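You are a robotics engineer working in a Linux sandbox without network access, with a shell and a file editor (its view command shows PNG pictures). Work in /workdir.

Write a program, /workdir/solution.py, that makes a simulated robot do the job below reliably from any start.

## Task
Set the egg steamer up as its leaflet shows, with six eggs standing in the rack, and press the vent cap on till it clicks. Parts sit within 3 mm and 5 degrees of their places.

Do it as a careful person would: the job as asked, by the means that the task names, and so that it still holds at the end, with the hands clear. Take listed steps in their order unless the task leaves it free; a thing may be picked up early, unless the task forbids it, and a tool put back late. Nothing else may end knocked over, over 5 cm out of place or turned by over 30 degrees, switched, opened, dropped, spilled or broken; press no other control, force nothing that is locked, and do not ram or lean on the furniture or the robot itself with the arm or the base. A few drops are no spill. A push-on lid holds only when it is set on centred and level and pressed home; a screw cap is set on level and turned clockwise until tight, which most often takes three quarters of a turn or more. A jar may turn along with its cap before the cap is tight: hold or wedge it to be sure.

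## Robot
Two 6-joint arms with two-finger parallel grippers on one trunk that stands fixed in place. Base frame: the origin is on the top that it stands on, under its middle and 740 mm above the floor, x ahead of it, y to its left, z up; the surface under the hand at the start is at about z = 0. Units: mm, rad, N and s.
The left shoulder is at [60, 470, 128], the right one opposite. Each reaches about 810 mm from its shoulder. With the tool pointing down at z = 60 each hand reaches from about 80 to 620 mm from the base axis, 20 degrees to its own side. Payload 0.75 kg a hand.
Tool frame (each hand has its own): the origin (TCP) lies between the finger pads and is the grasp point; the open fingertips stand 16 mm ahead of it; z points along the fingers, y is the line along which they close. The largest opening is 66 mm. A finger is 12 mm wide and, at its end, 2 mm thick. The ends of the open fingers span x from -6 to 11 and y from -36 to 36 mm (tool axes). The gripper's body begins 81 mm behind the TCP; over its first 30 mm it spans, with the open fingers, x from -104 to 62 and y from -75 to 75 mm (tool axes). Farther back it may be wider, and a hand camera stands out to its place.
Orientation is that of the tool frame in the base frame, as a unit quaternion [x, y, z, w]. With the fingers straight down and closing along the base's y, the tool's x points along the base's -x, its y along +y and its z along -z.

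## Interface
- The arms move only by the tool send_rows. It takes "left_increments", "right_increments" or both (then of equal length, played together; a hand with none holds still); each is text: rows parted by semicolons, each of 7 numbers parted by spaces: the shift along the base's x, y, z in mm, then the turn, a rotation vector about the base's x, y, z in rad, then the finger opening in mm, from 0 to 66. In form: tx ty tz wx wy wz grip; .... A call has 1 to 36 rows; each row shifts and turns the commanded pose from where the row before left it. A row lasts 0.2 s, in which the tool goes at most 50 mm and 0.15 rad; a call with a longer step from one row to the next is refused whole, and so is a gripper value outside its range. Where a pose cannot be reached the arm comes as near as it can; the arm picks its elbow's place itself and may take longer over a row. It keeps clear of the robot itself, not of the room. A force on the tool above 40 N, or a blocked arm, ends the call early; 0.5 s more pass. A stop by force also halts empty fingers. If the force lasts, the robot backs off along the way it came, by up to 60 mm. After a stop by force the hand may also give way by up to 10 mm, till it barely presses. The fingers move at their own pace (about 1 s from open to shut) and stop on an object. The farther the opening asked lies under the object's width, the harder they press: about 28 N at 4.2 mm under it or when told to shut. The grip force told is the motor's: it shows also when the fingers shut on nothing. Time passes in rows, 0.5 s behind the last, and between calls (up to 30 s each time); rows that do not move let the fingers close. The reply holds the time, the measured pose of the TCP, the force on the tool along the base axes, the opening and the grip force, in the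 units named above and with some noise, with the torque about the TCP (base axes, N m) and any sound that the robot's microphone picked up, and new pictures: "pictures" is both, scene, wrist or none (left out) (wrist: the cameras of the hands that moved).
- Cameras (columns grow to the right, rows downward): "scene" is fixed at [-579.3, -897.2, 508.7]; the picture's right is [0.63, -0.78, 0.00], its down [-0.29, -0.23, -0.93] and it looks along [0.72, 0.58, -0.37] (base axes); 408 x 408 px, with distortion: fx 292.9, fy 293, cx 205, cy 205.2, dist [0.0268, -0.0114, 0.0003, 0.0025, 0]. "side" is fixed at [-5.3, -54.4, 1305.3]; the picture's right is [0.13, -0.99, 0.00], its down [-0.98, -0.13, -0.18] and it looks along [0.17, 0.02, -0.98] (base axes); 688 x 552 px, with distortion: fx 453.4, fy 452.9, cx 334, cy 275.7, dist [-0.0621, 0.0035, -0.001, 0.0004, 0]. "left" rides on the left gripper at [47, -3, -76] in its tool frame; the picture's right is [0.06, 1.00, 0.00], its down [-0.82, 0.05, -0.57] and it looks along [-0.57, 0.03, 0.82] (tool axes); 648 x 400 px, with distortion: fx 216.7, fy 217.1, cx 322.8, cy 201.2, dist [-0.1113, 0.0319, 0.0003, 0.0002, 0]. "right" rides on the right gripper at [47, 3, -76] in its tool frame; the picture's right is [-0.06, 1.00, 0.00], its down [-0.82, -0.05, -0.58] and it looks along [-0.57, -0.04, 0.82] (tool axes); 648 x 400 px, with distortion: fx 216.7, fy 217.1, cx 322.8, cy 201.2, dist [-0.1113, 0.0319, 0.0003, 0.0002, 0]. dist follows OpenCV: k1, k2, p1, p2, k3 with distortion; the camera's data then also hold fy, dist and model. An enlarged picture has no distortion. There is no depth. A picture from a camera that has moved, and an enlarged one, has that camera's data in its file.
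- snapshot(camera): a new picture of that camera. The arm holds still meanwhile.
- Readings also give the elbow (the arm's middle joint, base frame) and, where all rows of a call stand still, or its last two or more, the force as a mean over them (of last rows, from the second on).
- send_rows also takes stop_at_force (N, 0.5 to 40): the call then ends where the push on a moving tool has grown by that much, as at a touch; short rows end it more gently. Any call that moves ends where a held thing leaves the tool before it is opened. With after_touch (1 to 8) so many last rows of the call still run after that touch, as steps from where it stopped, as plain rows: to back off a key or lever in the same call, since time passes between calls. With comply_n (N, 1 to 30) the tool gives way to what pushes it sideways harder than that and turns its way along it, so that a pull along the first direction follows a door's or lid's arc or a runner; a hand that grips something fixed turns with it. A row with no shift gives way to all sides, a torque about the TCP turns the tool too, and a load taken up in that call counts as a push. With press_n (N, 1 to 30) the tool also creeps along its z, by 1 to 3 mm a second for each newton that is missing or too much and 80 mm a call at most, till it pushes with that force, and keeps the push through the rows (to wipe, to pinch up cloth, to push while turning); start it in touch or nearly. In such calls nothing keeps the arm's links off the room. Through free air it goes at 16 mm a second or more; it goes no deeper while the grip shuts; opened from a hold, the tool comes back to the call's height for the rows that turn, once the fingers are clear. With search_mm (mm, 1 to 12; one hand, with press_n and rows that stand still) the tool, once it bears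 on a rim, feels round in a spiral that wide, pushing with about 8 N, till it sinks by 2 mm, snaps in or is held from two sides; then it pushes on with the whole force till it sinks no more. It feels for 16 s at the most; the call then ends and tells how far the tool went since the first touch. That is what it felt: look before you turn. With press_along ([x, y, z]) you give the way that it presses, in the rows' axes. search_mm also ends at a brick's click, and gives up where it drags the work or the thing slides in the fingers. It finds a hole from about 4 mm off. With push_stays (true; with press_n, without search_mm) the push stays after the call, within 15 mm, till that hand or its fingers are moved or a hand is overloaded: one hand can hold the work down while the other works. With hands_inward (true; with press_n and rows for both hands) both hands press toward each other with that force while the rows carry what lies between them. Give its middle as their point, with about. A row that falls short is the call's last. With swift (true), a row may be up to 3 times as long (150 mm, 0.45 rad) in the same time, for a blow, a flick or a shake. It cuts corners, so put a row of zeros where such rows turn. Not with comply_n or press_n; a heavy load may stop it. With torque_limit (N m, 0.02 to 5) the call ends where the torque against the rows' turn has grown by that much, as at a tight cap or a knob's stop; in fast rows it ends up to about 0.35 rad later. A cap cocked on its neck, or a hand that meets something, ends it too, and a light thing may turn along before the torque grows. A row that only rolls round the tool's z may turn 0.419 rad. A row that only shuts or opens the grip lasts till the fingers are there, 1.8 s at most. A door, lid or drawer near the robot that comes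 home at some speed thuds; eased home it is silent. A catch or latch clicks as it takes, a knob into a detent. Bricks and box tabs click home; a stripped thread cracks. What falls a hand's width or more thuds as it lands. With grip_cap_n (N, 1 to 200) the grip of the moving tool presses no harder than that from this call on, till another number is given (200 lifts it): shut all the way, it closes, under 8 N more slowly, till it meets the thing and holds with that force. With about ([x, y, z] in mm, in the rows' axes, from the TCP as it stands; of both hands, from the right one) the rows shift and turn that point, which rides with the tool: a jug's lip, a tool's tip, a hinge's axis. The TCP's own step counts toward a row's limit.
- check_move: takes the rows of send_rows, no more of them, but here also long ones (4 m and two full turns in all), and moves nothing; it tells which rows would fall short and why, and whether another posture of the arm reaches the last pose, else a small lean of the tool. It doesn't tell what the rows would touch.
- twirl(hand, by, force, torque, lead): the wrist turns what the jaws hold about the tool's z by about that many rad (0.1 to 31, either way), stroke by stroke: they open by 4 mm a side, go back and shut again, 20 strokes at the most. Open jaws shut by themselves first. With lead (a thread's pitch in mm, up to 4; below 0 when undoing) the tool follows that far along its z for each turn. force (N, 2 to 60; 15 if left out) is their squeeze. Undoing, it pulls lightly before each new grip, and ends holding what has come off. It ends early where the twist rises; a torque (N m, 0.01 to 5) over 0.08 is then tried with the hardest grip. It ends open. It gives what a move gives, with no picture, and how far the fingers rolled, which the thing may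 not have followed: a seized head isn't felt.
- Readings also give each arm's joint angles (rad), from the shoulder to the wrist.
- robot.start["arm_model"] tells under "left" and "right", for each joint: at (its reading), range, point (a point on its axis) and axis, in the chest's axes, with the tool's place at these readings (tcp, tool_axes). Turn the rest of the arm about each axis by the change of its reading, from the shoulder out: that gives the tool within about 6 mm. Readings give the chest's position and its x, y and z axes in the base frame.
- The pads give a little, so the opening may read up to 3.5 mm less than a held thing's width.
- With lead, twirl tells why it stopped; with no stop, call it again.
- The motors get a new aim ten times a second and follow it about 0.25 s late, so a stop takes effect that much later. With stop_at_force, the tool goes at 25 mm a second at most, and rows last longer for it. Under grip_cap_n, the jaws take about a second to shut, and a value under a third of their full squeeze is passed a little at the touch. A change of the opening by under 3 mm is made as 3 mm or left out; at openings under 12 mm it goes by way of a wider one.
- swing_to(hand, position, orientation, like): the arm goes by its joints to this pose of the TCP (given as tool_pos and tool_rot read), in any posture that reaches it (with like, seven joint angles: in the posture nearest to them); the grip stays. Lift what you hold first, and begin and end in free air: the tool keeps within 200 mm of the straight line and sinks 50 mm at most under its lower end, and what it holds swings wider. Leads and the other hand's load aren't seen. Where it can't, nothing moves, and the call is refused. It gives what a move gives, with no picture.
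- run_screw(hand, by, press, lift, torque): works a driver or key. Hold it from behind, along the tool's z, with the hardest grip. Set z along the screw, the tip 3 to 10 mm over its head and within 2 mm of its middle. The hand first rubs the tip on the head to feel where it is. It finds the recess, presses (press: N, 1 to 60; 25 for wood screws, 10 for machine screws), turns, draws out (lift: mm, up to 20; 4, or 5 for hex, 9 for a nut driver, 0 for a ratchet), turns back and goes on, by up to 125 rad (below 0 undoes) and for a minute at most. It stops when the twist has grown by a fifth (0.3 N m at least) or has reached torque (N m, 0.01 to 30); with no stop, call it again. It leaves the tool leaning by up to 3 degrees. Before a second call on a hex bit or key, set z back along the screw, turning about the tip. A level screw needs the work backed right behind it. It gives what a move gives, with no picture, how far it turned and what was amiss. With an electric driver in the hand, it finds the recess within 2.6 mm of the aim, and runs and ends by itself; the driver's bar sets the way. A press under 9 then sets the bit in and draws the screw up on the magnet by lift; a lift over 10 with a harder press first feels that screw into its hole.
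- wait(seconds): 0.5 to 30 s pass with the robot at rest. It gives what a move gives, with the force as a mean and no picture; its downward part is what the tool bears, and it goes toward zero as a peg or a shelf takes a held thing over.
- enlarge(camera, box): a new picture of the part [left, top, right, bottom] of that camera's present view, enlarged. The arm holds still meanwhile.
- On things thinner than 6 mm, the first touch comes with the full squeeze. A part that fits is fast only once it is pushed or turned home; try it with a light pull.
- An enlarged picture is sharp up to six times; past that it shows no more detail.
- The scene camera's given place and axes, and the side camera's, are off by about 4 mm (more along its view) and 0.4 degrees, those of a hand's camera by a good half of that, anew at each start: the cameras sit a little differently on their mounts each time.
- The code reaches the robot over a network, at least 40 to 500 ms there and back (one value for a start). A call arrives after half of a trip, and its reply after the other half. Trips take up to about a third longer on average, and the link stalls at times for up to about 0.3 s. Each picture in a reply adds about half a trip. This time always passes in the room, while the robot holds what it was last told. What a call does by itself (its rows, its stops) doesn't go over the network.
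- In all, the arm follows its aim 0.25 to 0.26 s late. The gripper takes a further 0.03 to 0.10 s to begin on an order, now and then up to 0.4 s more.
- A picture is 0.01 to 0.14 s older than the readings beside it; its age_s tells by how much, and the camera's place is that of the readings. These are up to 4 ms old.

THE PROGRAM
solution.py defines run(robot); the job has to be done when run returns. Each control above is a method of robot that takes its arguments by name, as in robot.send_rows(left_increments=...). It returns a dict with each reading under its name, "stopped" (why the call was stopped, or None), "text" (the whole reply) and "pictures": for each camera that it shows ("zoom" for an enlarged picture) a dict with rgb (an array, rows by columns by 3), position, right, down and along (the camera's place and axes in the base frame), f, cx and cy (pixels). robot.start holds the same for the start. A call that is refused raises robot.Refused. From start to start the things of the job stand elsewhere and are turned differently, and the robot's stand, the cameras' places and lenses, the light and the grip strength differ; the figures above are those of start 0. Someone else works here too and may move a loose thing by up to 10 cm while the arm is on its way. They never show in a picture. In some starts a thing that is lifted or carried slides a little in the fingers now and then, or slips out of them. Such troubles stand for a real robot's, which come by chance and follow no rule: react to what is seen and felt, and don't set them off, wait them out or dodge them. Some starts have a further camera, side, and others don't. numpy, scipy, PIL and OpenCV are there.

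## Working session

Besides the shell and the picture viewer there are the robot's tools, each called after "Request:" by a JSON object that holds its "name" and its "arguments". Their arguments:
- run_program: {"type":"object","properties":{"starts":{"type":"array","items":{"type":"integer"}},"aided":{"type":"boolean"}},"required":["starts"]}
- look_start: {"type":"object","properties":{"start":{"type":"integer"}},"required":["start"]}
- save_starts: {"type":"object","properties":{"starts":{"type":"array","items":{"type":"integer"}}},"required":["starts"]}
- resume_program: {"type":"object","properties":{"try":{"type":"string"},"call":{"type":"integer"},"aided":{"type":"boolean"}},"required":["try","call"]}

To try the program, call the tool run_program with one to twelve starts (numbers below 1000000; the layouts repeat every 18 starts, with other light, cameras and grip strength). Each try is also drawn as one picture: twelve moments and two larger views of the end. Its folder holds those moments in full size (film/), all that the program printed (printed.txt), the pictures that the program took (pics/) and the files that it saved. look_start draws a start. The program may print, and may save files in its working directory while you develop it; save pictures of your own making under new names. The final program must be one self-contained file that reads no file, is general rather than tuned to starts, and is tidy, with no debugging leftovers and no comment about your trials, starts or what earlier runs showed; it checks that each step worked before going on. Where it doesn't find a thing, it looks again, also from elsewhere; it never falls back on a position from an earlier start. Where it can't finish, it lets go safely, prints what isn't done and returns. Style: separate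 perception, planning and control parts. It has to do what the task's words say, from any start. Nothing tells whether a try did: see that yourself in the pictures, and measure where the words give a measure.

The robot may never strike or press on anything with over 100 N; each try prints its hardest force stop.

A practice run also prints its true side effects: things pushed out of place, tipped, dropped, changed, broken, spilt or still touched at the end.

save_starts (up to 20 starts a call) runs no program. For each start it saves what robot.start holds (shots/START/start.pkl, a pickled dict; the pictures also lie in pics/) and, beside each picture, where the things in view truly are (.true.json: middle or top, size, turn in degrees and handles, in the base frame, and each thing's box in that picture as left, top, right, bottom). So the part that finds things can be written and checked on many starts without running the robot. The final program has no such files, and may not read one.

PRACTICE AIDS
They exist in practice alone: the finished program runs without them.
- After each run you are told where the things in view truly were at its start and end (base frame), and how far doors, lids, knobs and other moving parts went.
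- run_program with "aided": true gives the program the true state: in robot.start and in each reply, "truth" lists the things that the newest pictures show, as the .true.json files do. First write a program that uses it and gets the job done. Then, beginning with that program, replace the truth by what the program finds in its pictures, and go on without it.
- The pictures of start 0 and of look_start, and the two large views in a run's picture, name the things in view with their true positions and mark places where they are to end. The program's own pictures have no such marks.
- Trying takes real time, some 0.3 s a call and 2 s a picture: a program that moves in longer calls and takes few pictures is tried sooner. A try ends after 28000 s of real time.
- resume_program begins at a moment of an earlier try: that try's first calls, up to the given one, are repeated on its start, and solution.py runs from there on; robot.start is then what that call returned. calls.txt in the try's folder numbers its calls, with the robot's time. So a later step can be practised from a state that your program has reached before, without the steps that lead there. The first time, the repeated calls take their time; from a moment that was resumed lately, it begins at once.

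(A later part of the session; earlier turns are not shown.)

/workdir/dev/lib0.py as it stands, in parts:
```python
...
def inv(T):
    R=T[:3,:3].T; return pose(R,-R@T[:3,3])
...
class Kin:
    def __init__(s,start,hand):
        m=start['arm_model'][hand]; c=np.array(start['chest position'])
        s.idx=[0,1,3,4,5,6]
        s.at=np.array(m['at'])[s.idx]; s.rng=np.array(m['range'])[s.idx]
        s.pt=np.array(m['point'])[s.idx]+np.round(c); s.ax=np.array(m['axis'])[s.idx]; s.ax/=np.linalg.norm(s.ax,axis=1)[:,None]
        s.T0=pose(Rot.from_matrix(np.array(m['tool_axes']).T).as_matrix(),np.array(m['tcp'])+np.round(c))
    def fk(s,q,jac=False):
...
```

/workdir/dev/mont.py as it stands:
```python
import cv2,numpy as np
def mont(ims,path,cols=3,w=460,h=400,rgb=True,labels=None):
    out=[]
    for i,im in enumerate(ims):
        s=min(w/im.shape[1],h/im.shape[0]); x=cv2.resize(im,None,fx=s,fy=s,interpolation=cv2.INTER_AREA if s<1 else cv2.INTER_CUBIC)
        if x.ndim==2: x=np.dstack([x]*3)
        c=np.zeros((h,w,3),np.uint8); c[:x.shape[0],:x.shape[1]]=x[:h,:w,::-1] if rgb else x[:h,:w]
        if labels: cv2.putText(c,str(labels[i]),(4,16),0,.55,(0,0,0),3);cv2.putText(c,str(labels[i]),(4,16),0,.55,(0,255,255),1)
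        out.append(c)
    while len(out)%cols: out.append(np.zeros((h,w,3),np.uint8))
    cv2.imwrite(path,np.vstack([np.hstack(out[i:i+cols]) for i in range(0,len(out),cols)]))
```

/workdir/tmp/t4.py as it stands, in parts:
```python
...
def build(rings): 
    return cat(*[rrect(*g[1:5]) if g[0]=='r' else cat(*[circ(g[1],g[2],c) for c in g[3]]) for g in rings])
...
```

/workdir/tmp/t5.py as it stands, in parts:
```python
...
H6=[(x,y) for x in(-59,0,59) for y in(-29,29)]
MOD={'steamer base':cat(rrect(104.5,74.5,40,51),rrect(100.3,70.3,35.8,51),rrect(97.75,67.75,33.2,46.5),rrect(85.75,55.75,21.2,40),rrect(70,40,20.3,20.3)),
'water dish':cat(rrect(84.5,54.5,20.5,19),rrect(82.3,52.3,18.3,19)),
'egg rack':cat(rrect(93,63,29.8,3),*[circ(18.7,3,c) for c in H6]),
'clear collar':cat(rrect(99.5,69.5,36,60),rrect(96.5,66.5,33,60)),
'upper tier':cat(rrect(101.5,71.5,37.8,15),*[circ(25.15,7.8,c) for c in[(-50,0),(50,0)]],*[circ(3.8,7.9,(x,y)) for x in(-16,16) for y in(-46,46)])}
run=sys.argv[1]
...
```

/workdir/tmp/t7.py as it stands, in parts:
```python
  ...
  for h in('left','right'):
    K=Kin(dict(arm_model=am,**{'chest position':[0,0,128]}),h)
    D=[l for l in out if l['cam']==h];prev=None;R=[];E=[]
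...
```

View /workdir/tmp/m0.png

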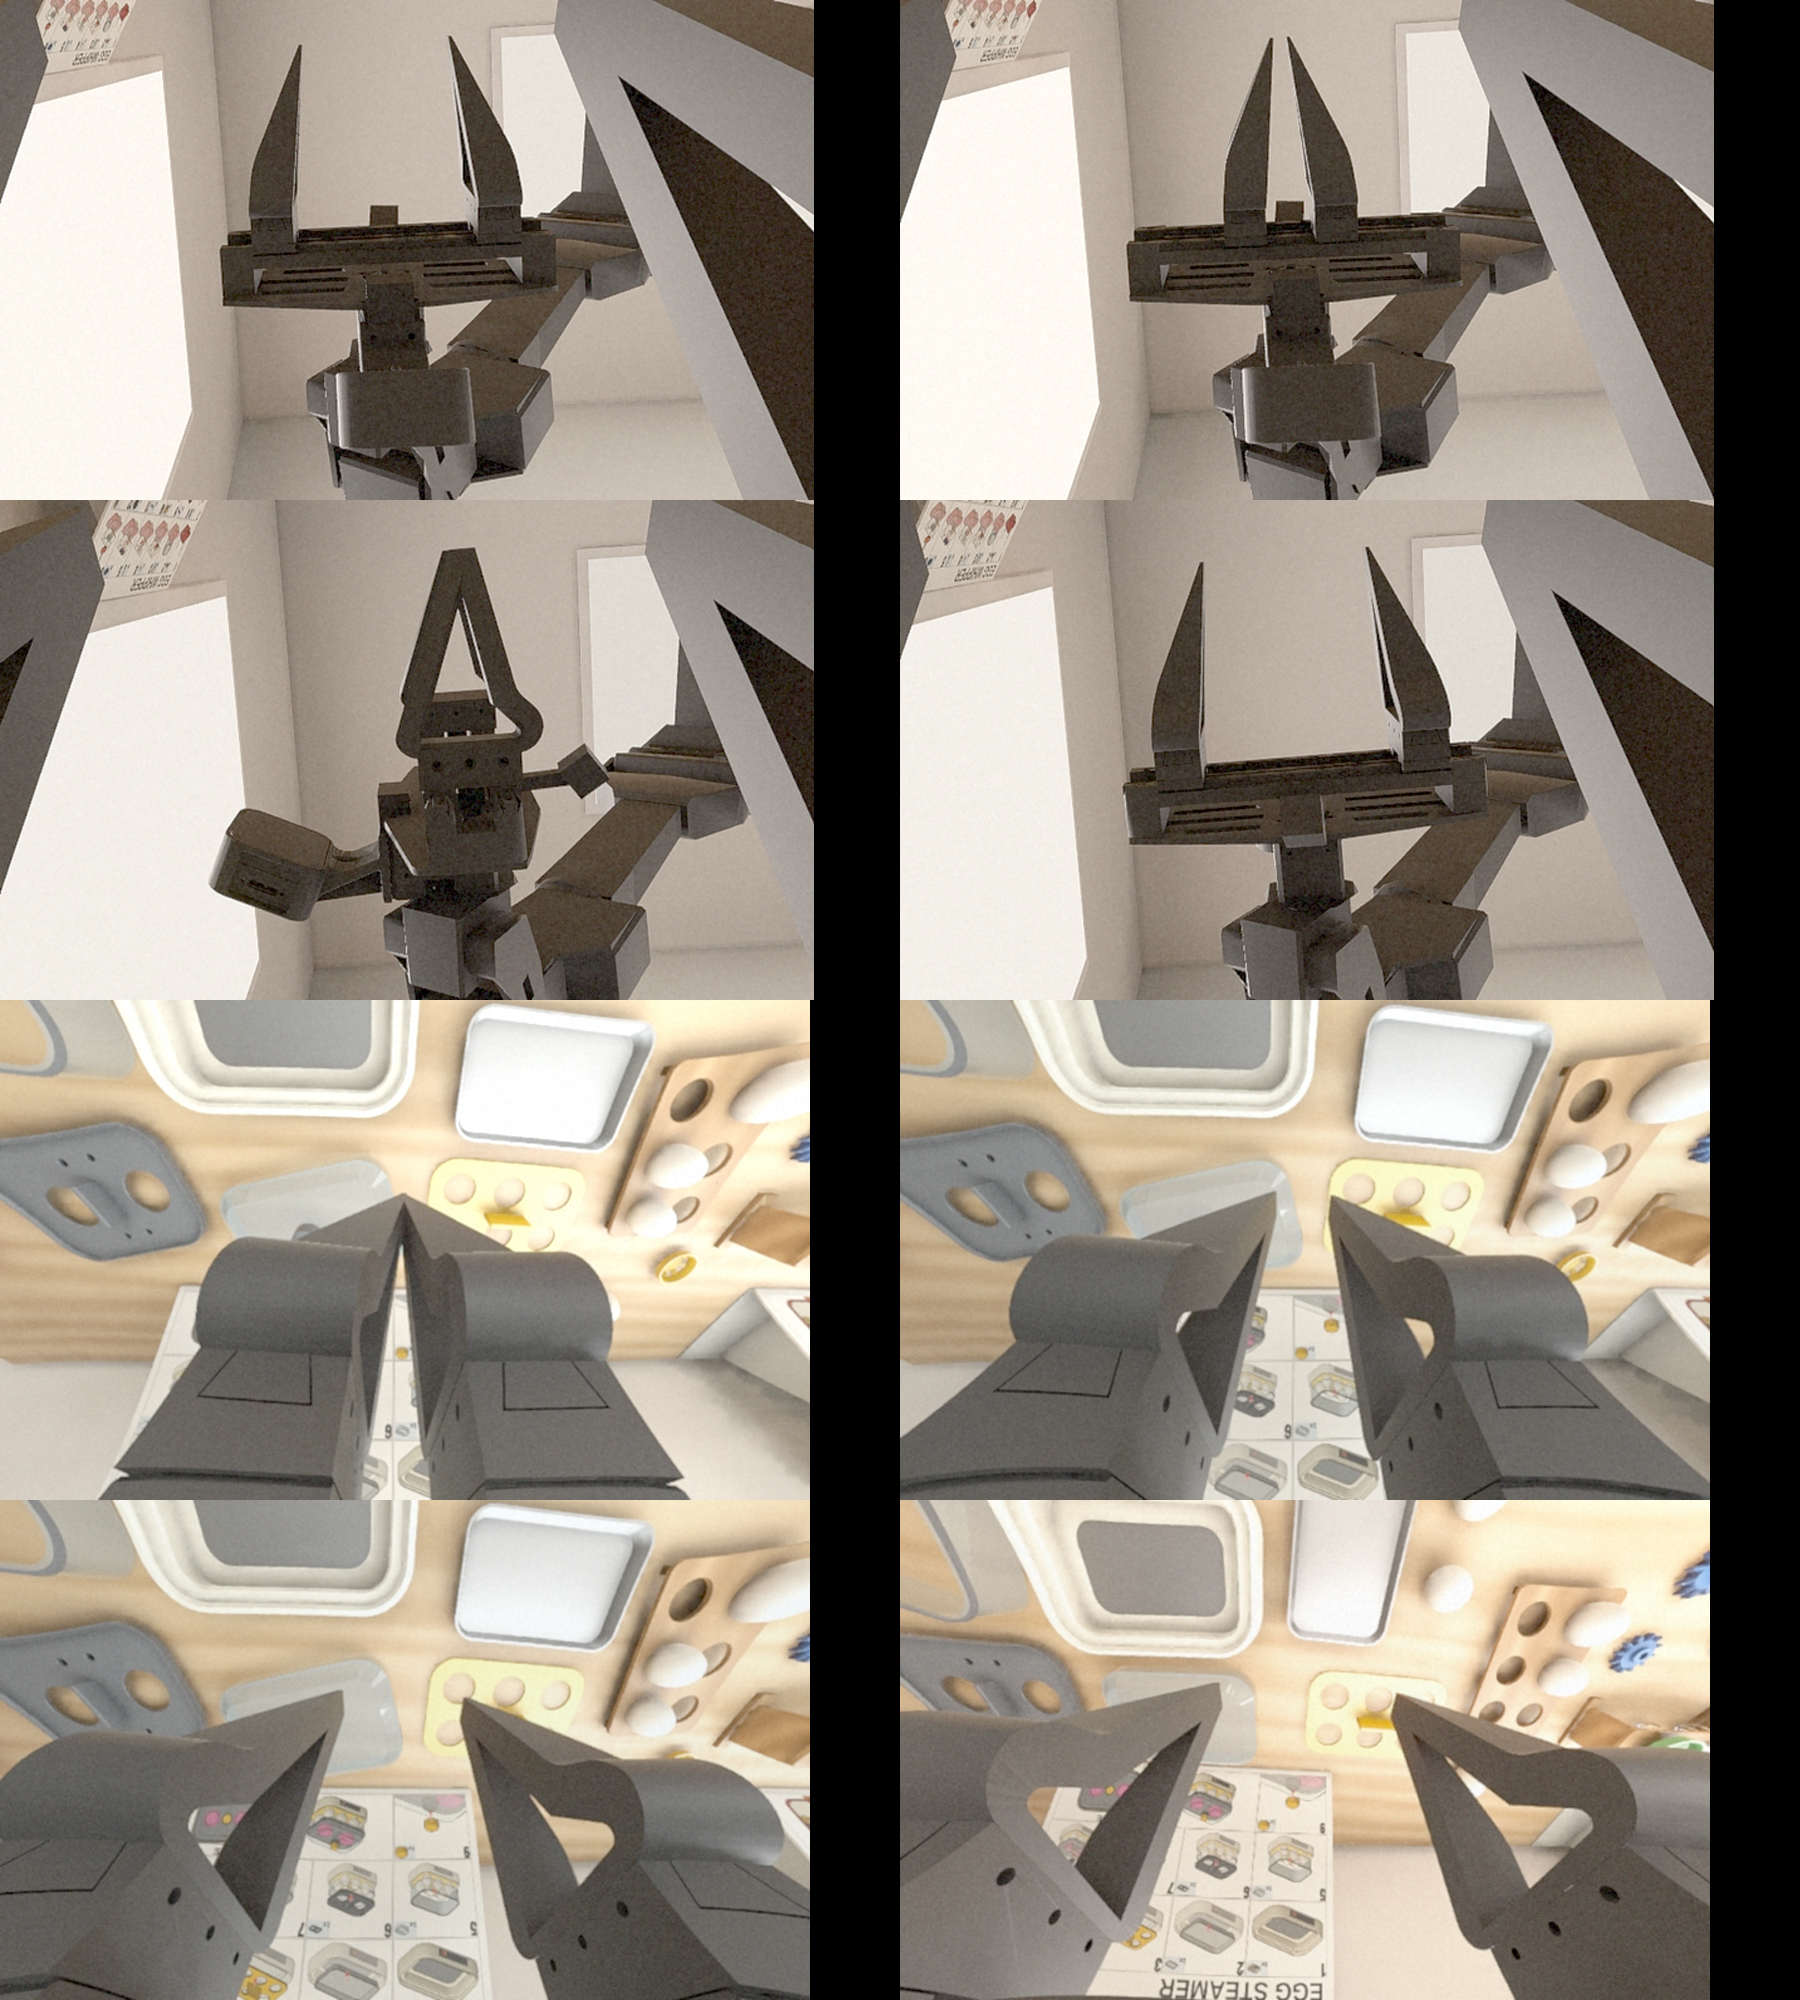

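```bash
mkdir -p /workdir/src; cd /workdir; cat > src/00_geometry.py <<'E'
"""Set the egg steamer up as its leaflet shows.

Order of work: water dish, egg rack, six eggs, clear collar, upper tier, two
omelette cups, lid, vent cap (pressed on until it clicks).

The file has five parts:
  models      shapes of the steamer's parts, of the hand and of the arm
  perception  finds parts in pictures and fits their edges; one Kalman filter
              holds their poses together with the errors of arms and cameras
  planning    chooses hand, grasp and path, free of collisions
  control     moves the soft arms to within a millimetre and works the fingers
  job         picks, places and checks each part, and recovers from mishaps

Lengths are in mm, angles in rad. A pose is a 4 x 4 matrix. A twist is a shift
and a rotation vector, six numbers, taken about a stated point.
"""
import itertools
from dataclasses import dataclass

import cv2
import numpy as np
from scipy.spatial.transform import Rotation

UP = np.array([0.0, 0.0, 1.0])


def pose(rotation=None, origin=(0, 0, 0)):
    out = np.eye(4)
    if rotation is not None:
        out[:3, :3] = rotation
    out[:3, 3] = origin
    return out


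def inverse(frame):
    back = frame[:3, :3].T
    return pose(back, -back @ frame[:3, 3])


def apply(frame, points):
    return np.asarray(points) @ frame[:3, :3].T + frame[:3, 3]


def turn(vector):
    return cv2.Rodrigues(np.array(vector, float))[0]


def turn_y(angle):
    c, s = np.cos(angle), np.sin(angle)
    return np.array([[c, 0, s], [0, 1, 0], [-s, 0, c]])


def turn_z(angle):
    c, s = np.cos(angle), np.sin(angle)
    return np.array([[c, -s, 0], [s, c, 0], [0, 0, 1]])


def nudged(frame, twist):
    """The frame moved by a twist about its own origin, in its parent's axes."""
    return pose(turn(twist[3:]) @ frame[:3, :3], frame[:3, 3] + twist[:3])


def shifted(frame, shift):
    return pose(frame[:3, :3], frame[:3, 3] + shift)


def twist_between(start, end):
    spin = Rotation.from_matrix(end[:3, :3] @ start[:3, :3].T).as_rotvec()
    return np.r_[end[:3, 3] - start[:3, 3], spin]


def lever(about, point):
    """Matrix that restates a twist about one point as a twist about another."""
    x, y, z = np.asarray(point, float) - about
    out = np.eye(6)
    out[:3, 3:] = [[0, z, -y], [-z, 0, x], [y, -x, 0]]
    return out


def in_parent_axes(frame):
    """Matrix that restates a twist in the frame's axes in those of its parent."""
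    return np.kron(np.eye(2), frame[:3, :3])


def spread(across, up, tilt, yaw):
    """Covariance of a twist from its standard deviations."""
    return np.diag(np.square([across, across, up, tilt, tilt, yaw]))


def unit(vectors):
    return vectors / (np.linalg.norm(vectors, axis=-1, keepdims=True) + 1e-12)


def wrapped(angle, period=2 * np.pi):
    return (angle + period / 2) % period - period / 2


def heading(frame):
    return np.arctan2(frame[1, 0], frame[0, 0])


def lean(frame):
    """Angle between the frame's z axis and the vertical."""
    return np.arccos(np.clip(frame[2, 2], -1, 1))


def distance(a, b):
    """Horizontal distance between two poses."""
    return np.hypot(*(a[:2, 3] - b[:2, 3]))


E
cat > src/10_models.py <<'E'
# =============================================================================
# Models
# =============================================================================

STACK_CORE = (64.0, 34.0)   # all the stacked parts are offsets of this rectangle


def ring(radius, z, core=(0, 0), at=(0, 0), step=3.0):
    """Points and tangents (n x 6) of a level outline, `radius` outside a rectangle."""
    points, normals = [], []
    for quarter, signs in enumerate(((1, 1), (-1, 1), (-1, -1), (1, -1))):
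        count = max(4, int(radius * np.pi / 2 / step))
        angles = (quarter + (np.arange(count) + 0.5) / count) * np.pi / 2
        outward = np.c_[np.cos(angles), np.sin(angles)]
        corner = np.multiply(signs, core)
        points.append(corner + radius * outward)
        normals.append(outward)
        side = turn_z((quarter + 1) * np.pi / 2)[:2, :2]
        along = np.arange(step / 2, 2 * core[quarter % 2], step)
        points.append(corner + radius * side[:, 0] + along[:, None] * side[:, 1])
        normals.append(np.tile(side[:, 0], (len(along), 1)))
    points, normals = np.vstack(points) + at, np.vstack(normals)
    zeros = np.zeros(len(points))
    return np.c_[points, zeros + z, -normals[:, 1], normals[:, 0], zeros]


def rim(radius, z):
    return ring(radius, z, STACK_CORE, step=4.0)


def line(start, end, step=1.5):
    """Points and tangents (n x 6) of a straight edge."""
    start, span = np.array(start, float), np.subtract(end, start)
    count = max(2, int(np.linalg.norm(span) / step))
    points = start + (np.arange(count)[:, None] + 0.5) / count * span
    return np.c_[points, np.tile(unit(span), (count, 1))]


class Solid:
    """A profile of (offset, height) corners swept round a rectangle or an axis."""

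    CELL, BORDER = 0.25, 25.0

    def __init__(self, profile, core=(0, 0), holes=(), clear=False):
        self.profile = np.array(profile, float)
        self.core, self.holes, self.clear = core, holes, clear
        self.low = self.profile.min(0) - self.BORDER
        self.high = self.profile.max(0) + self.BORDER
        cells = np.ceil((self.high - self.low) / self.CELL).astype(int) + 1
        inside = np.zeros(cells[::-1], np.uint8)
        corners = np.round((self.profile - self.low) / self.CELL).astype(np.int32)
        cv2.fillPoly(inside, [corners], 1)
        outward, inward = (cv2.distanceTransform(mask, cv2.DIST_L2, 5)
                           for mask in (1 - inside, inside))
        self.field = (outward - inward) * self.CELL

    def clearance(self, points):
        """Signed distance of points from the surface, below zero inside."""
        x = np.abs(points[..., 0]) - self.core[0]
        y = np.abs(points[..., 1]) - self.core[1]
        offset = np.hypot(np.maximum(x, 0), np.maximum(y, 0))
        u = np.clip(offset, self.low[0], self.high[0])
        v = np.clip(points[..., 2], self.low[1], self.high[1])
        gap = self.field[((v - self.low[1]) / self.CELL + 0.5).astype(int),
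                         ((u - self.low[0]) / self.CELL + 0.5).astype(int)]
        gap = gap + np.hypot(offset - u, points[..., 2] - v)
        for hole_x, hole_y, radius in self.holes:
            gap = np.maximum(gap, radius - np.hypot(points[..., 0] - hole_x,
                                                    points[..., 1] - hole_y))
        return gap


def block(radius, bottom, top, **rest):
    return Solid([(-9, bottom), (radius, bottom), (radius, top), (-9, top)], **rest)


def lathe_outline(profile, eye):
    """Silhouette (n x 6) of a turned surface as seen from `eye`."""
    middle = (profile[1:] + profile[:-1]) / 2
    slope = unit(np.diff(profile, axis=0))
    angles = np.linspace(0, 2 * np.pi, 72, endpoint=False)
    outward = np.c_[np.cos(angles), np.sin(angles), np.zeros(len(angles))]
    points = middle[:, None, :1] * outward + middle[:, None, 1:] * UP
    normals = slope[:, None, 1:] * outward - slope[:, None, :1] * UP
    facing = ((eye - points) * normals).sum(-1)
    found = []
    for axis in (0, 1):
        following = np.roll(facing, -1, axis)
        crossing = facing * following < 0
        if axis == 0:
            crossing[-1] = False
        share = (facing[crossing] / (facing - following)[crossing])[:, None]
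        point, normal = (a[crossing] + share * (np.roll(a, -1, axis) - a)[crossing]
                         for a in (points, normals))
        found.append(np.c_[point, unit(np.cross(normal, point - eye))])
    return np.vstack(found)


class Kind:
    """Shape and look of one sort of part, in its own frame with z up."""

    def __init__(self, name, solids, edges=(), lathes=()):
        self.name, self.solids = name, solids
        self.edges = np.vstack(edges) if edges else np.zeros((0, 6))
        self.lathes = [np.array(profile, float) for profile in lathes]
        self.round = solids[0].core == (0, 0)
        self.skin = np.vstack([ring(max(radius, 1), z, solid.core, step=14)[:, :3]
                               for solid in solids for radius, z in self._corners(solid)])
        self.bottom, self.top = self.skin[:, 2].min(), self.skin[:, 2].max()
        self.radius = np.hypot(*self.skin[:, :2].T).max()

    @staticmethod
    def _corners(solid):
        return solid.profile[::max(1, len(solid.profile) // 8)]

    def outline(self, eye):
        """All edges (n x 6) that may show from `eye`, hidden ones included."""
        return np.vstack([self.edges] + [lathe_outline(p, eye) for p in self.lathes])

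    def clearance(self, points, opaque_only=False):
        gaps = [s.clearance(points) for s in self.solids if not (opaque_only and s.clear)]
        return np.min(gaps, 0) if gaps else np.full(points.shape[:-1], np.inf)


def egg_profile():
    angles = np.linspace(-np.pi / 2, np.pi / 2, 37)
    return np.c_[21.5 * np.cos(angles), np.where(angles < 0, 25.5, 30.5) * np.sin(angles)]


def wall(radius, bottom, top):
    return np.linspace((radius, bottom), (radius, top), int(top - bottom))


RACK_HOLES = [(x, y) for x in (0, -59, 59) for y in (-29, 29)]
TIER_HOLES = [(-50, 0), (50, 0)]

BASE = Kind(
    "steamer base",
    [Solid([(-9, 0), (43, 0), (43, 47), (40.5, 51), (36.3, 51), (33.75, 46.5), (33.75, 43.5),
            (23.5, 43.5), (21.75, 40), (21.75, 20), (-9, 20)], STACK_CORE)],
    [rim(40.5, 51), rim(36.3, 51), rim(23.5, 43.5), ring(20.3, 20.3, (49.7, 19.7))])
DISH = Kind(
    "water dish",
    [Solid([(-9, 0), (15, 0), (20.5, 19), (18.3, 19), (13.5, 2), (-9, 2)], STACK_CORE)],
    [rim(20.5, 19), rim(18.3, 19)])
RACK = Kind(
    "egg rack",
    [block(29, 0, 3, core=STACK_CORE, holes=[(x, y, 18.7) for x, y in RACK_HOLES]),
     block(2.5, 3, 34, core=(22.5, 0))],
    [rim(29, 3)] + [ring(18.7, 3, at=hole) for hole in RACK_HOLES])
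COLLAR = Kind(
    "clear collar",
    [Solid([(30, 0), (33, 0), (33, 55), (30, 55)], STACK_CORE, clear=True),
     Solid([(30, 55), (35.5, 55), (35.5, 60), (32.5, 60)], STACK_CORE)],
    [rim(35.5, 60), rim(32.5, 60)])
TIER = Kind(
    "upper tier",
    [Solid([(-9, 0), (29, 0), (29, 5), (37.5, 5), (37.5, 15), (35.5, 15), (33.5, 11.5),
            (33.5, 8), (-9, 8)], STACK_CORE, holes=[(x, y, 25.15) for x, y in TIER_HOLES]),
     block(2.5, 8, 35, core=(0, 22.5))],
    [rim(37.5, 15)] + [ring(25.15, 8, at=hole) for hole in TIER_HOLES]
    + [ring(3.8, 8, at=(x, y)) for x in (-16, 16) for y in (-46, 46)])
LID = Kind(
    "lid",
    [Solid([(30, 0), (33, 0), (33, 24), (18, 38), (-9, 38), (-9, 35), (17, 35), (30, 23)],
           STACK_CORE, clear=True),
     block(16, 38, 53.6), block(7.5, 53.6, 63)],
    [rim(33, 24), rim(18, 38), rim(33, 0), ring(16, 53.6, step=1.5), ring(16, 38, step=1.5),
     ring(3.9, 63, step=1.0)],
    [wall(16, 39, 53)])
EGG = Kind("egg", [Solid(egg_profile())], lathes=[egg_profile()])
CUP = Kind(
    "omelette cup",
    [Solid([(-9, 0), (22, 0), (24, 8), (28, 8), (28, 26), (25.3, 26), (22, 3), (-9, 3)])],
    [ring(28, 26, step=2), ring(25.3, 26, step=2)], [wall(28, 10, 25)])
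CAP = Kind(
    "vent cap", [block(15, 0, 16)], [ring(14.3, 16, step=1.5), ring(15, 0.5, step=1.5)],
    [wall(15, 1, 15)])

FINGERTIP = 16.0    # how far the fingertips stand ahead of the tool's origin


def finger_corners(side, opening, back):
    """Corners of a finger's section, `back` behind its tip, in the tool frame."""
    half_width = 6 + 0.25 * back
    inner, outer = 0.07 * back, min(1.5 + 0.39 * back, 27)
    return np.array([(x, side * (opening / 2 + y), FINGERTIP - back)
                     for x in (half_width, -half_width) for y in (inner, outer)])


def finger_edges(opening):
    """The fingertips' silhouette (n x 6) in the hand's own camera."""
    edges = []
    for side in (-1, 1):
        tip, root = (finger_corners(side, opening, back) for back in (0, 35))
        edges += [line(tip[1], root[1]), line(tip[2], root[2]), line(tip[0], tip[2], 0.7)]
    return np.vstack(edges)


def finger_hulls(opening):
    """Corners of convex pieces that together cover both fingers."""
    hulls = []
    for side in (-1, 1):
        hulls.append(np.vstack([finger_corners(side, opening, back) for back in (0, 55)]))
        hulls.append(np.array([(x, side * (opening / 2 + y), z) for y in (3, 28)
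                               for x, z in ((-20, -39), (20, -39), (28, -48), (31, -56),
                                            (24, -76), (-20, -90))]))
    return hulls


def hand_skin(opening):
    """Points on the fingers and the gripper's body, in the tool frame."""
    points = []
    for side, back in itertools.product((-1, 1), (0, 4, 8, 13, 19, 26, 35, 45, 57, 70, 85)):
        corners = finger_corners(side, opening, back)
        points += [corners, (corners[:2] + corners[2:]) / 2]
    boxes = (((-25, 0, 25), np.linspace(-75, 75, 7), (-81, -110)),      # rail
             ((45, 62), (-10, 10), (-72, -95)),                         # hand camera
             ((-60, -82, -104), (-25, 0, 25), (-95, -140)),             # camera bracket
             ((-35, 35), (-35, 35), (-150, -200)))                      # wrist
    return np.vstack(points + [list(itertools.product(*box)) for box in boxes])


class Linkage:
    """Kinematics of one arm: waist, shoulder, elbow, forearm roll, pitch, tool roll.

    The angles are those of a z-y-y-z-y-z chain that points straight up at zero.
    """

    def __init__(self, start, hand):
        model = start["arm_model"][hand]
        moving = [0, 1, 3, 4, 5, 6]
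        chest = np.round(start["chest position"])
        points = np.array(model["point"])[moving] + chest
        self.start_tool = pose(Rotation.from_matrix(np.transpose(model["tool_axes"])).as_matrix(),
                               model["tcp"] + chest)
        self.shoulder = points[1]
        chain = [points[1], points[2], points[4], self.start_tool[:3, 3]]
        self.lengths = np.linalg.norm(np.diff(chain, axis=0), axis=1)
        self.limits = np.array(model["range"])[moving]
        bias = self.solve(self.start_tool) - np.array(model["at"])[moving]
        self.limits[[1, 2, 4]] += bias[[1, 2, 4], None]

    def frames(self, q):
        """The tool's pose, the joints' axes and a point on each."""
        rotation, point, axes, points = np.eye(3), self.shoulder, [], []
        links = (0, self.lengths[0], self.lengths[1], 0, 0, self.lengths[2])
        for angle, rolls, link in zip(q, (True, False, False, True, False, True), links):
            axes.append(rotation[:, 2 if rolls else 1])
            points.append(point)
            rotation = rotation @ (turn_z(angle) if rolls else turn_y(angle))
            point = point + link * rotation[:, 2]
        return pose(rotation, point), np.array(axes), np.array(points)

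    def tool(self, q):
        return self.frames(q)[0]

    def jacobian(self, q):
        """Twist about the tool's origin for a unit turn of each joint."""
        tool, axes, points = self.frames(q)
        return np.vstack([np.cross(axes, tool[:3, 3] - points).T, axes.T])

    def solve(self, tool):
        """Joint angles for a tool pose; out of reach, the arm is stretched toward it."""
        upper, fore, hand = self.lengths
        x, y, z = tool[:3, 3] - hand * tool[:3, 2] - self.shoulder
        reach = np.hypot(x, y)
        cosine = (reach ** 2 + z ** 2 - upper ** 2 - fore ** 2) / (2 * upper * fore)
        elbow = np.arccos(np.clip(cosine, -1, 1))
        waist = np.arctan2(y, x)
        shoulder = np.arctan2(reach, z) - np.arctan2(fore * np.sin(elbow),
                                                     upper + fore * np.cos(elbow))
        wrist = (turn_z(waist) @ turn_y(shoulder + elbow)).T @ tool[:3, :3]
        return np.array([waist, shoulder, elbow, np.arctan2(wrist[1, 2], wrist[0, 2]),
                         np.arccos(np.clip(wrist[2, 2], -1, 1)),
                         np.arctan2(wrist[2, 1], -wrist[2, 0])])

    def margin(self, q):
        """How far a posture is from the joints' limits and from singular postures."""
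        return min((q - self.limits[:, 0]).min(), (self.limits[:, 1] - q).min(),
                   q[2] - 0.2, q[4] - 0.25, 1.9 - abs(q[3]))


E
cat > src/20_fitting.py <<'E'
# =============================================================================
# Perception: pictures and edge fitting
# =============================================================================

def edge_field(rgb, blur=1.0):
    """Colour gradients of a picture (6 channels) and the level of their noise."""
    tones = cv2.GaussianBlur(16 * np.sqrt(rgb.astype(np.float32) + 8), (0, 0), blur)
    gradients = np.dstack([cv2.Sobel(tones, -1, 1, 0), cv2.Sobel(tones, -1, 0, 1)]) / 8
    strength = np.linalg.norm(gradients[::3, ::3], axis=2)
    return gradients, max(1.5, 2.0 * np.median(strength[strength > 0]))


def direction_field(gradients, noise):
    """Edge direction at each pixel as (cos, sin) of twice its angle, faded where weak."""
    gx, gy = gradients[..., :3], gradients[..., 3:]
    field = np.dstack([(gx * gx - gy * gy).sum(2), 2 * (gx * gy).sum(2)])
    return field / (np.linalg.norm(field, axis=2, keepdims=True) + np.float32(2 * noise ** 2))


def sample(image, pixels):
    """Values of an image of any number of channels at a 2-D grid of pixel positions."""
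    grid = pixels.astype(np.float32)
    return np.dstack([cv2.remap(image[..., i:i + 3], grid, None, cv2.INTER_LINEAR)
                      for i in range(0, image.shape[2], 3)])


class Picture:
    """One picture with its lens. `given` is the camera's pose as the robot reads it."""

    def __init__(self, camera, data):
        self.camera, self.rgb = camera, data["rgb"]
        self.size = np.array(self.rgb.shape[1::-1])
        self.focal = np.array([data["f"], data.get("fy", data["f"])])
        self.centre = np.array([data["cx"], data["cy"]])
        self.lens = np.array(data.get("dist", np.zeros(5)), float)
        axes = np.transpose([data["right"], data["down"], data["along"]])
        self.given = pose(Rotation.from_matrix(axes).as_matrix(), data["position"])
        self._edges, self._directions = None, {}

    def project(self, points):
        """Pixels of points given in the camera's frame."""
        flat = np.clip(points[..., :2] / np.maximum(points[..., 2:], 1e-3), -3, 3)
        x, y = flat[..., 0], flat[..., 1]
        k1, k2, p1, p2, k3 = self.lens
        r2 = x * x + y * y
        gain = 1 + r2 * (k1 + r2 * (k2 + r2 * k3))
        bent = np.stack([x * gain + 2 * p1 * x * y + p2 * (r2 + 2 * x * x),
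                         y * gain + p1 * (r2 + 2 * y * y) + 2 * p2 * x * y], -1)
        return bent * self.focal + self.centre

    def shows(self, points, border=3):
        pixels = self.project(points)
        inside = ((pixels > border) & (pixels < self.size - 1 - border)).all(-1)
        return inside & (points[..., 2] > 10)

    @property
    def edges(self):
        if self._edges is None:
            self._edges = edge_field(self.rgb)
        return self._edges

    def directions(self, blur):
        if blur not in self._directions:
            self._directions[blur] = cv2.GaussianBlur(direction_field(*self.edges), (0, 0), blur)
        return self._directions[blur]


@dataclass
class Fit:
    """Result of an edge fit, as a twist of the thing about its origin."""
    twist: np.ndarray       # best guess, prior included
    weight: np.ndarray      # information matrix of the picture alone
    pull: np.ndarray        # information vector of the picture alone
    score: float            # how much of the visible outline lies on edges, 0 to 1
    seen: float             # how much of the outline was in view, 0 to 1


class EdgeFitter:
    """Fits the pose of an outline to the edges of one picture."""

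    HYPOTHESES = 6000
    FLOOR = spread(0.12, 0.2, 0.002, 0.001)     # no fit is trusted further than this

    def __init__(self, picture, camera_pose):
        self.picture = picture
        self.to_camera = inverse(camera_pose)

    def fit(self, outline_at, start, prior):
        """`outline_at(pose)` gives the visible edges (n x 6, own frame) and their share."""
        edges, seen = outline_at(start)
        if len(edges) < 12:
            return None
        twist = self._search(edges, start, prior)
        firmness = np.linalg.inv(prior)
        for number, window in enumerate((6, 4, 3, 3, 2.5, 2.5)):
            if number in (0, 3):
                edges, seen = outline_at(nudged(start, twist))
                if len(edges) < 12:
                    return None
            pixels, normals, motion, scale = self._image(edges, nudged(start, twist))
            slopes = np.einsum("ni,nij->nj", normals, motion)
            window = window * np.maximum(1, 0.4 * scale)
            offsets, strength = self._nearest_edges(pixels, normals, window)
            wanted = offsets + slopes @ twist
            variance = (0.3 ** 2 + (0.25 * scale) ** 2) * max(1, len(edges) / 20)
            for _ in range(4):
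                misfit = wanted - slopes @ twist
                trust = strength / (1 + (misfit / (0.3 * window)) ** 2) / variance
                weight, pull = (slopes.T * trust) @ slopes, (slopes.T * trust) @ wanted
                twist = np.linalg.solve(weight + firmness, pull)
        score = np.mean(strength * np.exp(-(misfit / (0.55 * window)) ** 2))
        damping = np.linalg.inv(np.eye(6) + weight @ self.FLOOR)
        return Fit(twist, damping @ weight, damping @ pull, score, seen)

    def _image(self, edges, frame):
        """Pixels, normals, pixel motion for a twist, and pixels per mm of edge points."""
        def pixels_of(points):
            return self.picture.project(apply(self.to_camera, points))

        points = apply(frame, edges[:, :3])
        pixels = pixels_of(points)
        shift = np.stack([pixels_of(points + 0.01 * axis) - pixels for axis in np.eye(3)], -1) * 100
        along = unit(np.einsum("nij,nj->ni", shift, edges[:, 3:] @ frame[:3, :3].T))
        spin = np.cross((points - frame[:3, 3])[:, None], shift)
        scale = self.picture.focal[0] / np.maximum(apply(self.to_camera, points)[:, 2], 10)
        return pixels, np.c_[-along[:, 1], along[:, 0]], np.concatenate([shift, spin], -1), scale

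    def _search(self, edges, start, prior):
        """Best twist on a grid over the prior, from coarse to fine."""
        edges = edges[::len(edges) // 160 + 1]
        _, normals, motion, _ = self._image(edges, start)
        root = np.linalg.cholesky(prior)
        effect = np.einsum("ni,nij->nj", normals, motion) @ root / np.sqrt(len(edges))
        _, pixels_per_sigma, modes = np.linalg.svd(effect, full_matrices=False)
        to_twist = root @ modes.T
        best, reach = np.zeros(6), 3 * pixels_per_sigma
        blur = 1.0
        while np.prod(2 * np.floor(reach / (1.6 * blur)) + 1) > self.HYPOTHESES:
            blur *= 1.5
        while True:
            steps = np.floor(reach / (1.6 * blur))
            grid = np.array(list(itertools.product(*(np.arange(-n, n + 1) for n in steps))))
            grid = grid * 1.6 * blur / np.maximum(pixels_per_sigma, 1e-6)
            pixels, normals, motion, _ = self._image(edges, nudged(start, to_twist @ best))
            field = sample(self.picture.directions(blur),
                           pixels + np.einsum("nij,hj->hni", motion @ to_twist, grid))
            doubled = np.c_[normals[:, 0] ** 2 - normals[:, 1] ** 2, 2 * normals.prod(1)]
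            match = np.einsum("hni,ni->h", field, doubled) / len(edges)
            best = best + grid[np.argmax(match - 0.002 * np.square(best + grid).sum(1))]
            if blur <= 1.0:
                return to_twist @ best
            finer = max(1.0, blur / 1.5 ** 2)
            reach = np.minimum(reach, np.where(np.arange(6) < 3, 4.9, 1.7) * finer)
            blur = finer

    def _nearest_edges(self, pixels, normals, window):
        """Offset along each normal to the most plausible edge, and that edge's strength."""
        gradients, noise = self.picture.edges
        steps = np.linspace(-1, 1, 21)
        found = sample(gradients, pixels[:, None] + (window[:, None] * steps)[..., None]
                       * normals[:, None])
        nx, ny = normals[:, None, :1], normals[:, None, 1:]
        across = np.linalg.norm(found[..., :3] * nx + found[..., 3:] * ny, axis=2)
        along = np.linalg.norm(found[..., :3] * ny - found[..., 3:] * nx, axis=2)
        before, here, after = across[:, :-2], across[:, 1:-1], across[:, 2:]
        crisp = np.maximum(here - along[:, 1:-1], 0) * ((here >= before) & (here > after))
        strength = crisp / (crisp + noise)
        pick = np.arange(len(pixels)), np.argmax(strength * np.exp(-1.5 * steps[1:-1] ** 2), 1)
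        curve = np.minimum(before[pick] - 2 * here[pick] + after[pick], -1e-6)
        fine = np.clip(0.5 * (before[pick] - after[pick]) / curve, -1, 1)
        return (steps[1:-1][pick[1]] + 0.1 * fine) * window, strength[pick]


E
cat > src/25_world.py <<'E'
# =============================================================================
# Perception: the estimate of the world
# =============================================================================

class Thing:
    """One part. `local` is its pose in the base frame, or in the tool frame when held."""

    def __init__(self, kind, local, slot):
        self.kind, self.local, self.slot = kind, local, slot
        self.holder = None
        self.seated = False


class ArmEstimate:
    """Where one arm's tool and camera truly are, given its joint readings.

    The errors are slices of the filter's state: offsets of the joints, their sag
    under gravity, the seat of the arm and of its camera, and a residue that is
    forgotten as the arm travels.
    """

    JOINTS, SAG, MOUNT, CAMERA, RESIDUE = (slice(0, 6), slice(6, 9), slice(9, 15),
                                           slice(15, 21), slice(21, 27))
    RESIDUE_SIGMA = np.array([0.5, 0.5, 0.5, 0.003, 0.003, 0.002])
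    SIGMA = np.r_[[0.025] * 6, [0.012] * 3, [1.5] * 3, [0.004] * 3, [2.5] * 3, [0.004] * 3,
                  RESIDUE_SIGMA]

    def __init__(self, start, hand, errors, slot):
        self.linkage = Linkage(start, hand)
        self.errors, self.slot = errors, slot
        given = Picture(hand, start["pictures"][hand]).given
        self.camera_seat = inverse(self.linkage.start_tool) @ given
        self.q = self.linkage.solve(self.linkage.start_tool)
        self.opening = start[hand + "_width"]

    @staticmethod
    def _loads(q):
        """Rough gravity torque on the three pitch joints, as a 6 x 3 matrix."""
        upper, fore = np.sin(q[1]), np.sin(q[1] + q[2])
        hand = fore * np.cos(q[4]) + np.cos(q[1] + q[2]) * np.sin(q[4]) * np.cos(q[3])
        loads = np.zeros((6, 3))
        loads[1, 0], loads[2, 1], loads[4, 2] = upper + 0.7 * fore, fore + 0.3 * hand, hand
        return loads

    def _true_joints(self, q):
        return q + self.errors[self.JOINTS] + self._loads(q) @ self.errors[self.SAG]

    def _mount(self):
        shoulder = pose(origin=self.linkage.shoulder)
        return nudged(shoulder, self.errors[self.MOUNT]) @ inverse(shoulder)

    def tool(self, q=None):
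        joints = self._true_joints(self.q if q is None else q)
        return nudged(self._mount() @ self.linkage.tool(joints), self.errors[self.RESIDUE])

    def camera(self, q=None):
        return self.tool(q) @ nudged(self.camera_seat, self.errors[self.CAMERA])

    def solve(self, tool):
        """The joint readings at which the tool truly has this pose."""
        joints = self.linkage.solve(inverse(self._mount()) @ nudged(tool, -self.errors[self.RESIDUE]))
        q = joints
        for _ in range(2):
            q = q + joints - self._true_joints(q)
        return q

    def tool_slopes(self, point):
        """Twist of the tool, about a point, for a unit change of each error."""
        origin = self.tool()[:3, 3]
        joints = lever(origin, point) @ self.linkage.jacobian(self._true_joints(self.q))
        return np.c_[joints, joints @ self._loads(self.q), lever(self.linkage.shoulder, point),
                     np.zeros((6, 6)), lever(origin, point)]

    def camera_slopes(self, point):
        slopes = self.tool_slopes(point)
        slopes[:, self.CAMERA] = lever(self.camera()[:3, 3], point) @ in_parent_axes(self.tool())
        return slopes


class World:
    """Kalman filter over the errors of arms and fixed cameras and the poses of things."""

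    MOST_THINGS = 24
    FIXED_CAMERA_SIGMA = np.array([5, 5, 8, 0.007, 0.007, 0.007])

    def __init__(self, start):
        arm_size = len(ArmEstimate.SIGMA)
        sigmas = np.r_[ArmEstimate.SIGMA, ArmEstimate.SIGMA, self.FIXED_CAMERA_SIGMA,
                       self.FIXED_CAMERA_SIGMA, np.ones(6 * self.MOST_THINGS)]
        self.errors, self.covariance = np.zeros(len(sigmas)), np.diag(sigmas ** 2)
        self.arms = {}
        for number, hand in enumerate(("left", "right")):
            slot = slice(number * arm_size, (number + 1) * arm_size)
            self.arms[hand] = ArmEstimate(start, hand, self.errors[slot], slot)
        slots = [slice(i, i + 6) for i in range(2 * arm_size, len(sigmas), 6)]
        self.fixed_cameras = {"side": slots[0], "scene": slots[1]}
        self.free_slots = slots[2:]
        self.things = []

    # ---- bookkeeping

    def add(self, kind, frame, doubt):
        thing = Thing(kind, frame, self.free_slots.pop())
        self.things.append(thing)
        self.restart(thing, frame, doubt)
        return thing

    def forget(self, thing):
        self.things.remove(thing)
        self.free_slots.append(thing.slot)

    def restart(self, thing, local, doubt, holder=None):
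        """Give a thing a new pose that owes nothing to earlier pictures."""
        thing.local, thing.holder = local, holder
        self.covariance[thing.slot], self.covariance[:, thing.slot] = 0, 0
        self.covariance[thing.slot, thing.slot] = doubt

    def loosen(self, thing, doubt):
        self.covariance[thing.slot, thing.slot] += doubt

    def all_of(self, kind):
        return [thing for thing in self.things if thing.kind is kind]

    def pose_of(self, thing):
        return self.arms[thing.holder].tool() @ thing.local if thing.holder else thing.local

    def arm_moved(self, hand, q):
        """Take a new joint reading; the arm's residue fades with the way it has gone."""
        arm = self.arms[hand]
        way = twist_between(arm.linkage.tool(arm.q), arm.linkage.tool(q))
        kept = np.exp(-(np.linalg.norm(way[:3]) + 200 * np.linalg.norm(way[3:])) / 200)
        part = slice(arm.slot.start + arm.RESIDUE.start, arm.slot.stop)
        self.errors[part] *= kept
        self.covariance[part] *= kept
        self.covariance[:, part] *= kept
        self.covariance[part, part] += (1 - kept ** 2) * np.diag(arm.RESIDUE_SIGMA ** 2)
        arm.q = q

    # ---- what a camera sees

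    def take_in(self, picture):
        """A hand camera's given pose is the finest reading of its arm."""
        if picture.camera in self.arms:
            arm = self.arms[picture.camera]
            self.arm_moved(picture.camera,
                           arm.linkage.solve(picture.given @ inverse(arm.camera_seat)))
        return picture

    def camera_pose(self, picture):
        if picture.camera in self.arms:
            return self.arms[picture.camera].camera()
        return nudged(picture.given, self.errors[self.fixed_cameras[picture.camera]])

    def behind_fingers(self, hand, points):
        """Which points the fingers hide from the hand's own camera."""
        arm = self.arms[hand]
        to_camera = inverse(arm.camera())
        seen = apply(to_camera, points)
        flat = seen[:, :2] / np.maximum(seen[:, 2:], 1)
        hidden = np.zeros(len(points), bool)
        for corners in finger_hulls(arm.opening):
            corners = apply(to_camera @ arm.tool(), corners)
            hull = cv2.convexHull(np.float32(corners[:, :2] / np.maximum(corners[:, 2:], 3)))[:, 0]
            sides = unit(np.roll(hull, -1, 0) - hull)
            outside = (flat[:, None] - hull) * np.c_[sides[:, 1], -sides[:, 0]]
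            hidden |= outside.sum(2).max(1) < 0.025
        return hidden

    def in_view(self, picture, points, bodies):
        """Which points show in a picture; `bodies` are (kind, pose) pairs that may hide them."""
        camera = self.camera_pose(picture)
        shown = picture.shows(apply(inverse(camera), points))
        if picture.camera in self.arms:
            shown &= ~self.behind_fingers(picture.camera, points)
        steps = np.r_[np.arange(1.5, 30, 1.5), np.arange(30, 150, 2.5)]
        for kind, frame in bodies:
            starts = apply(inverse(frame), points[shown])
            toward = apply(inverse(frame), camera[:3, 3]) - starts
            rays = starts[:, None] + steps[:, None] * unit(toward)[:, None]
            near = ((np.hypot(rays[..., 0], rays[..., 1]) < kind.radius)
                    & (rays[..., 2] > kind.bottom) & (rays[..., 2] < kind.top)
                    & (steps < np.linalg.norm(toward, axis=1)[:, None]))
            near[near] = kind.clearance(rays[near], opaque_only=True) < -0.6
            shown[shown] = ~near.any(1)
        return shown

    def bodies_near(self, frame, reach, but=None):
        poses = [(thing.kind, self.pose_of(thing)) for thing in self.things if thing is not but]
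        return [(kind, other) for kind, other in poses
                if distance(other, frame) < reach + kind.radius]

    def visible_outline(self, picture, kind, frame, bodies):
        """The visible edges of a part, and their share of those that face the camera."""
        eye = apply(inverse(frame), self.camera_pose(picture)[:3, 3])
        edges = kind.outline(eye)
        shown = self.in_view(picture, apply(frame, edges[:, :3]), [(kind, frame)] + bodies)
        return edges[shown], shown.mean()

    # ---- measuring

    def _slopes(self, picture, point, thing=None):
        """Twist about `point` of a thing against the camera, for each entry of the state."""
        slopes = np.zeros((6, len(self.errors)))
        if picture.camera in self.arms:
            arm = self.arms[picture.camera]
            slopes[:, arm.slot] = -arm.camera_slopes(point)
        else:
            slopes[:, self.fixed_cameras[picture.camera]] = -lever(picture.given[:3, 3], point)
        if thing and thing.holder:
            arm = self.arms[thing.holder]
            slopes[:, arm.slot] += arm.tool_slopes(point)
            slopes[:, thing.slot] = in_parent_axes(arm.tool())
        elif thing:
            slopes[:, thing.slot] = np.eye(6)
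        return slopes

    def _update(self, slopes, fit):
        cross = self.covariance @ slopes.T
        gain = cross @ np.linalg.inv(np.eye(6) + fit.weight @ slopes @ cross)
        self.errors += gain @ fit.pull
        self.covariance -= gain @ fit.weight @ cross.T
        self.covariance = (self.covariance + self.covariance.T) / 2
        for thing in self.things:
            thing.local = nudged(thing.local, self.errors[thing.slot])
            self.errors[thing.slot] = 0

    def _fit(self, picture, kind, frame, prior, but=None):
        bodies = self.bodies_near(frame, kind.radius + 70, but)
        fitter = EdgeFitter(picture, self.camera_pose(picture))
        return fitter.fit(lambda at: self.visible_outline(picture, kind, at, bodies), frame,
                          prior + EdgeFitter.FLOOR)

    def doubt_in(self, picture, thing):
        """Covariance of a thing's pose against the camera."""
        slopes = self._slopes(picture, self.pose_of(thing)[:3, 3], thing)
        return slopes @ self.covariance @ slopes.T

    def measure(self, picture, thing):
        """Fit a known thing in a picture, without taking the result in."""
        return self._fit(picture, thing.kind, self.pose_of(thing), self.doubt_in(picture, thing),
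                         thing)

    def accept(self, picture, thing, fit):
        self._update(self._slopes(picture, self.pose_of(thing)[:3, 3], thing), fit)

    def try_out(self, picture, kind, frame, doubt, but=None):
        """Fit a part that is only guessed to be at a pose."""
        slopes = self._slopes(picture, frame[:3, 3])
        return self._fit(picture, kind, frame, doubt + slopes @ self.covariance @ slopes.T, but)

    def sight_fingers(self, picture):
        """Learn how a hand camera sits from where its own fingertips show."""
        arm = self.arms[picture.camera]
        tool, edges = arm.tool(), finger_edges(arm.opening)
        slopes = self._slopes(picture, tool[:3, 3])
        slopes[:, arm.slot] += arm.tool_slopes(tool[:3, 3])
        fit = EdgeFitter(picture, arm.camera()).fit(
            lambda at: (edges, 1.0), tool, slopes @ self.covariance @ slopes.T + EdgeFitter.FLOOR)
        if fit.score > 0.55:
            self._update(slopes, fit)
        return fit


E
cat > build.sh <<'E'
#!/bin/bash
# build.sh [extra files]: concatenates src parts (and dev extras) into solution.py / dev/sol.py
cd /workdir
cat src/[0-9]*.py > dev/sol.py
cat src/[0-9]*.py "$@" > solution.py
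E
chmod +x build.sh; cat src/[0-9]*.py > dev/sol.py
cat > tmp/f1.py <<'E'
import sys;sys.path.insert(0,'dev')
import sol,pickle,glob,time
from sol import *
from mont import mont
np.set_printoptions(suppress=True,linewidth=200,precision=2)
ims=[]
for s in (0,1,3,5):
    st=pickle.load(open(f'shots/{s}/start.pkl','rb'));W=World(st)
    for h in('left','right'):
        p=W.take_in(Picture(h,st['pictures'][h]));a=W.arms[h]
        t=time.time();f=W.sight_fingers(p);print(s,h,round(f.score,2),a.errors[15:18],np.degrees(a.errors[18:21]),a.camera_seat[:3,3],round(time.time()-t,2),a.linkage.lengths)
        im=cv2.resize((255*(p.rgb/255)**.6).astype(np.uint8),None,fx=2,fy=2)
        for u in p.project(apply(inverse(a.camera())@a.tool(),finger_edges(a.opening)[:,:3])): cv2.circle(im,tuple(int(v) for v in (u+.5)*2),1,(255,0,0),-1)
        g=np.array([(x,y,1) for x in np.arange(-1.6,1.6,.04) for y in np.arange(-1,1,.04)])*200
        hid=W.behind_fingers(h,apply(a.camera(),g))
        for u in p.project(g[hid]): cv2.circle(im,tuple(int(v) for v in (u+.5)*2),1,(0,255,0),-1)
        ims.append(im)
print(a.linkage.limits)
mont(ims[:4],'tmp/m0.png',2,972,600)
E
python3 tmp/f1.py
```

```text
0 left 0.56 [-1.    1.4   0.45] [-0.04 -0.11 -0.03] [ 46.67  -3.02 -75.45] 0.17 [305.87 300.03 199.72]
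0 right 0.61 [-2.05 -0.93 -1.33] [ 0.02 -0.12  0.03] [ 47.84   3.18 -75.9 ] 0.1 [305.86 300.05 199.82]
1 left 0.57 [-1.39  0.1  -0.14] [ 0.05 -0.1  -0.07] [ 46.88  -2.62 -75.55] 0.11 [305.86 299.97 199.73]
1 right 0.55 [ 0.52 -0.07  2.55] [-0.04 -0.06  0.03] [ 47.58   1.96 -76.  ] 0.1 [305.89 299.9  199.72]
3 left 0.56 [-4.04 -0.81 -1.77] [-0.   -0.12 -0.01] [ 47.33  -3.19 -75.28] 0.18 [305.86 300.04 199.83]
3 right 0.54 [0. 0. 0.] [0. 0. 0.] [ 47.     3.87 -75.78] 0.1 [305.85 299.94 199.82]
5 left 0.59 [ 0.28  1.23 -0.29] [-0.   -0.08 -0.05] [ 47.51  -2.98 -75.42] 0.11 [305.87 299.99 199.73]
5 right 0.49 [0. 0. 0.] [0. 0. 0.] [ 46.41   4.27 -75.78] 0.09 [305.91 300.   199.72]
[[-3.05  3.05]
 [-1.62  1.42]
 [-0.16  2.91]
 [-3.05  3.05]
 [-1.83  2.2 ]
 [-3.05  3.05]]
```

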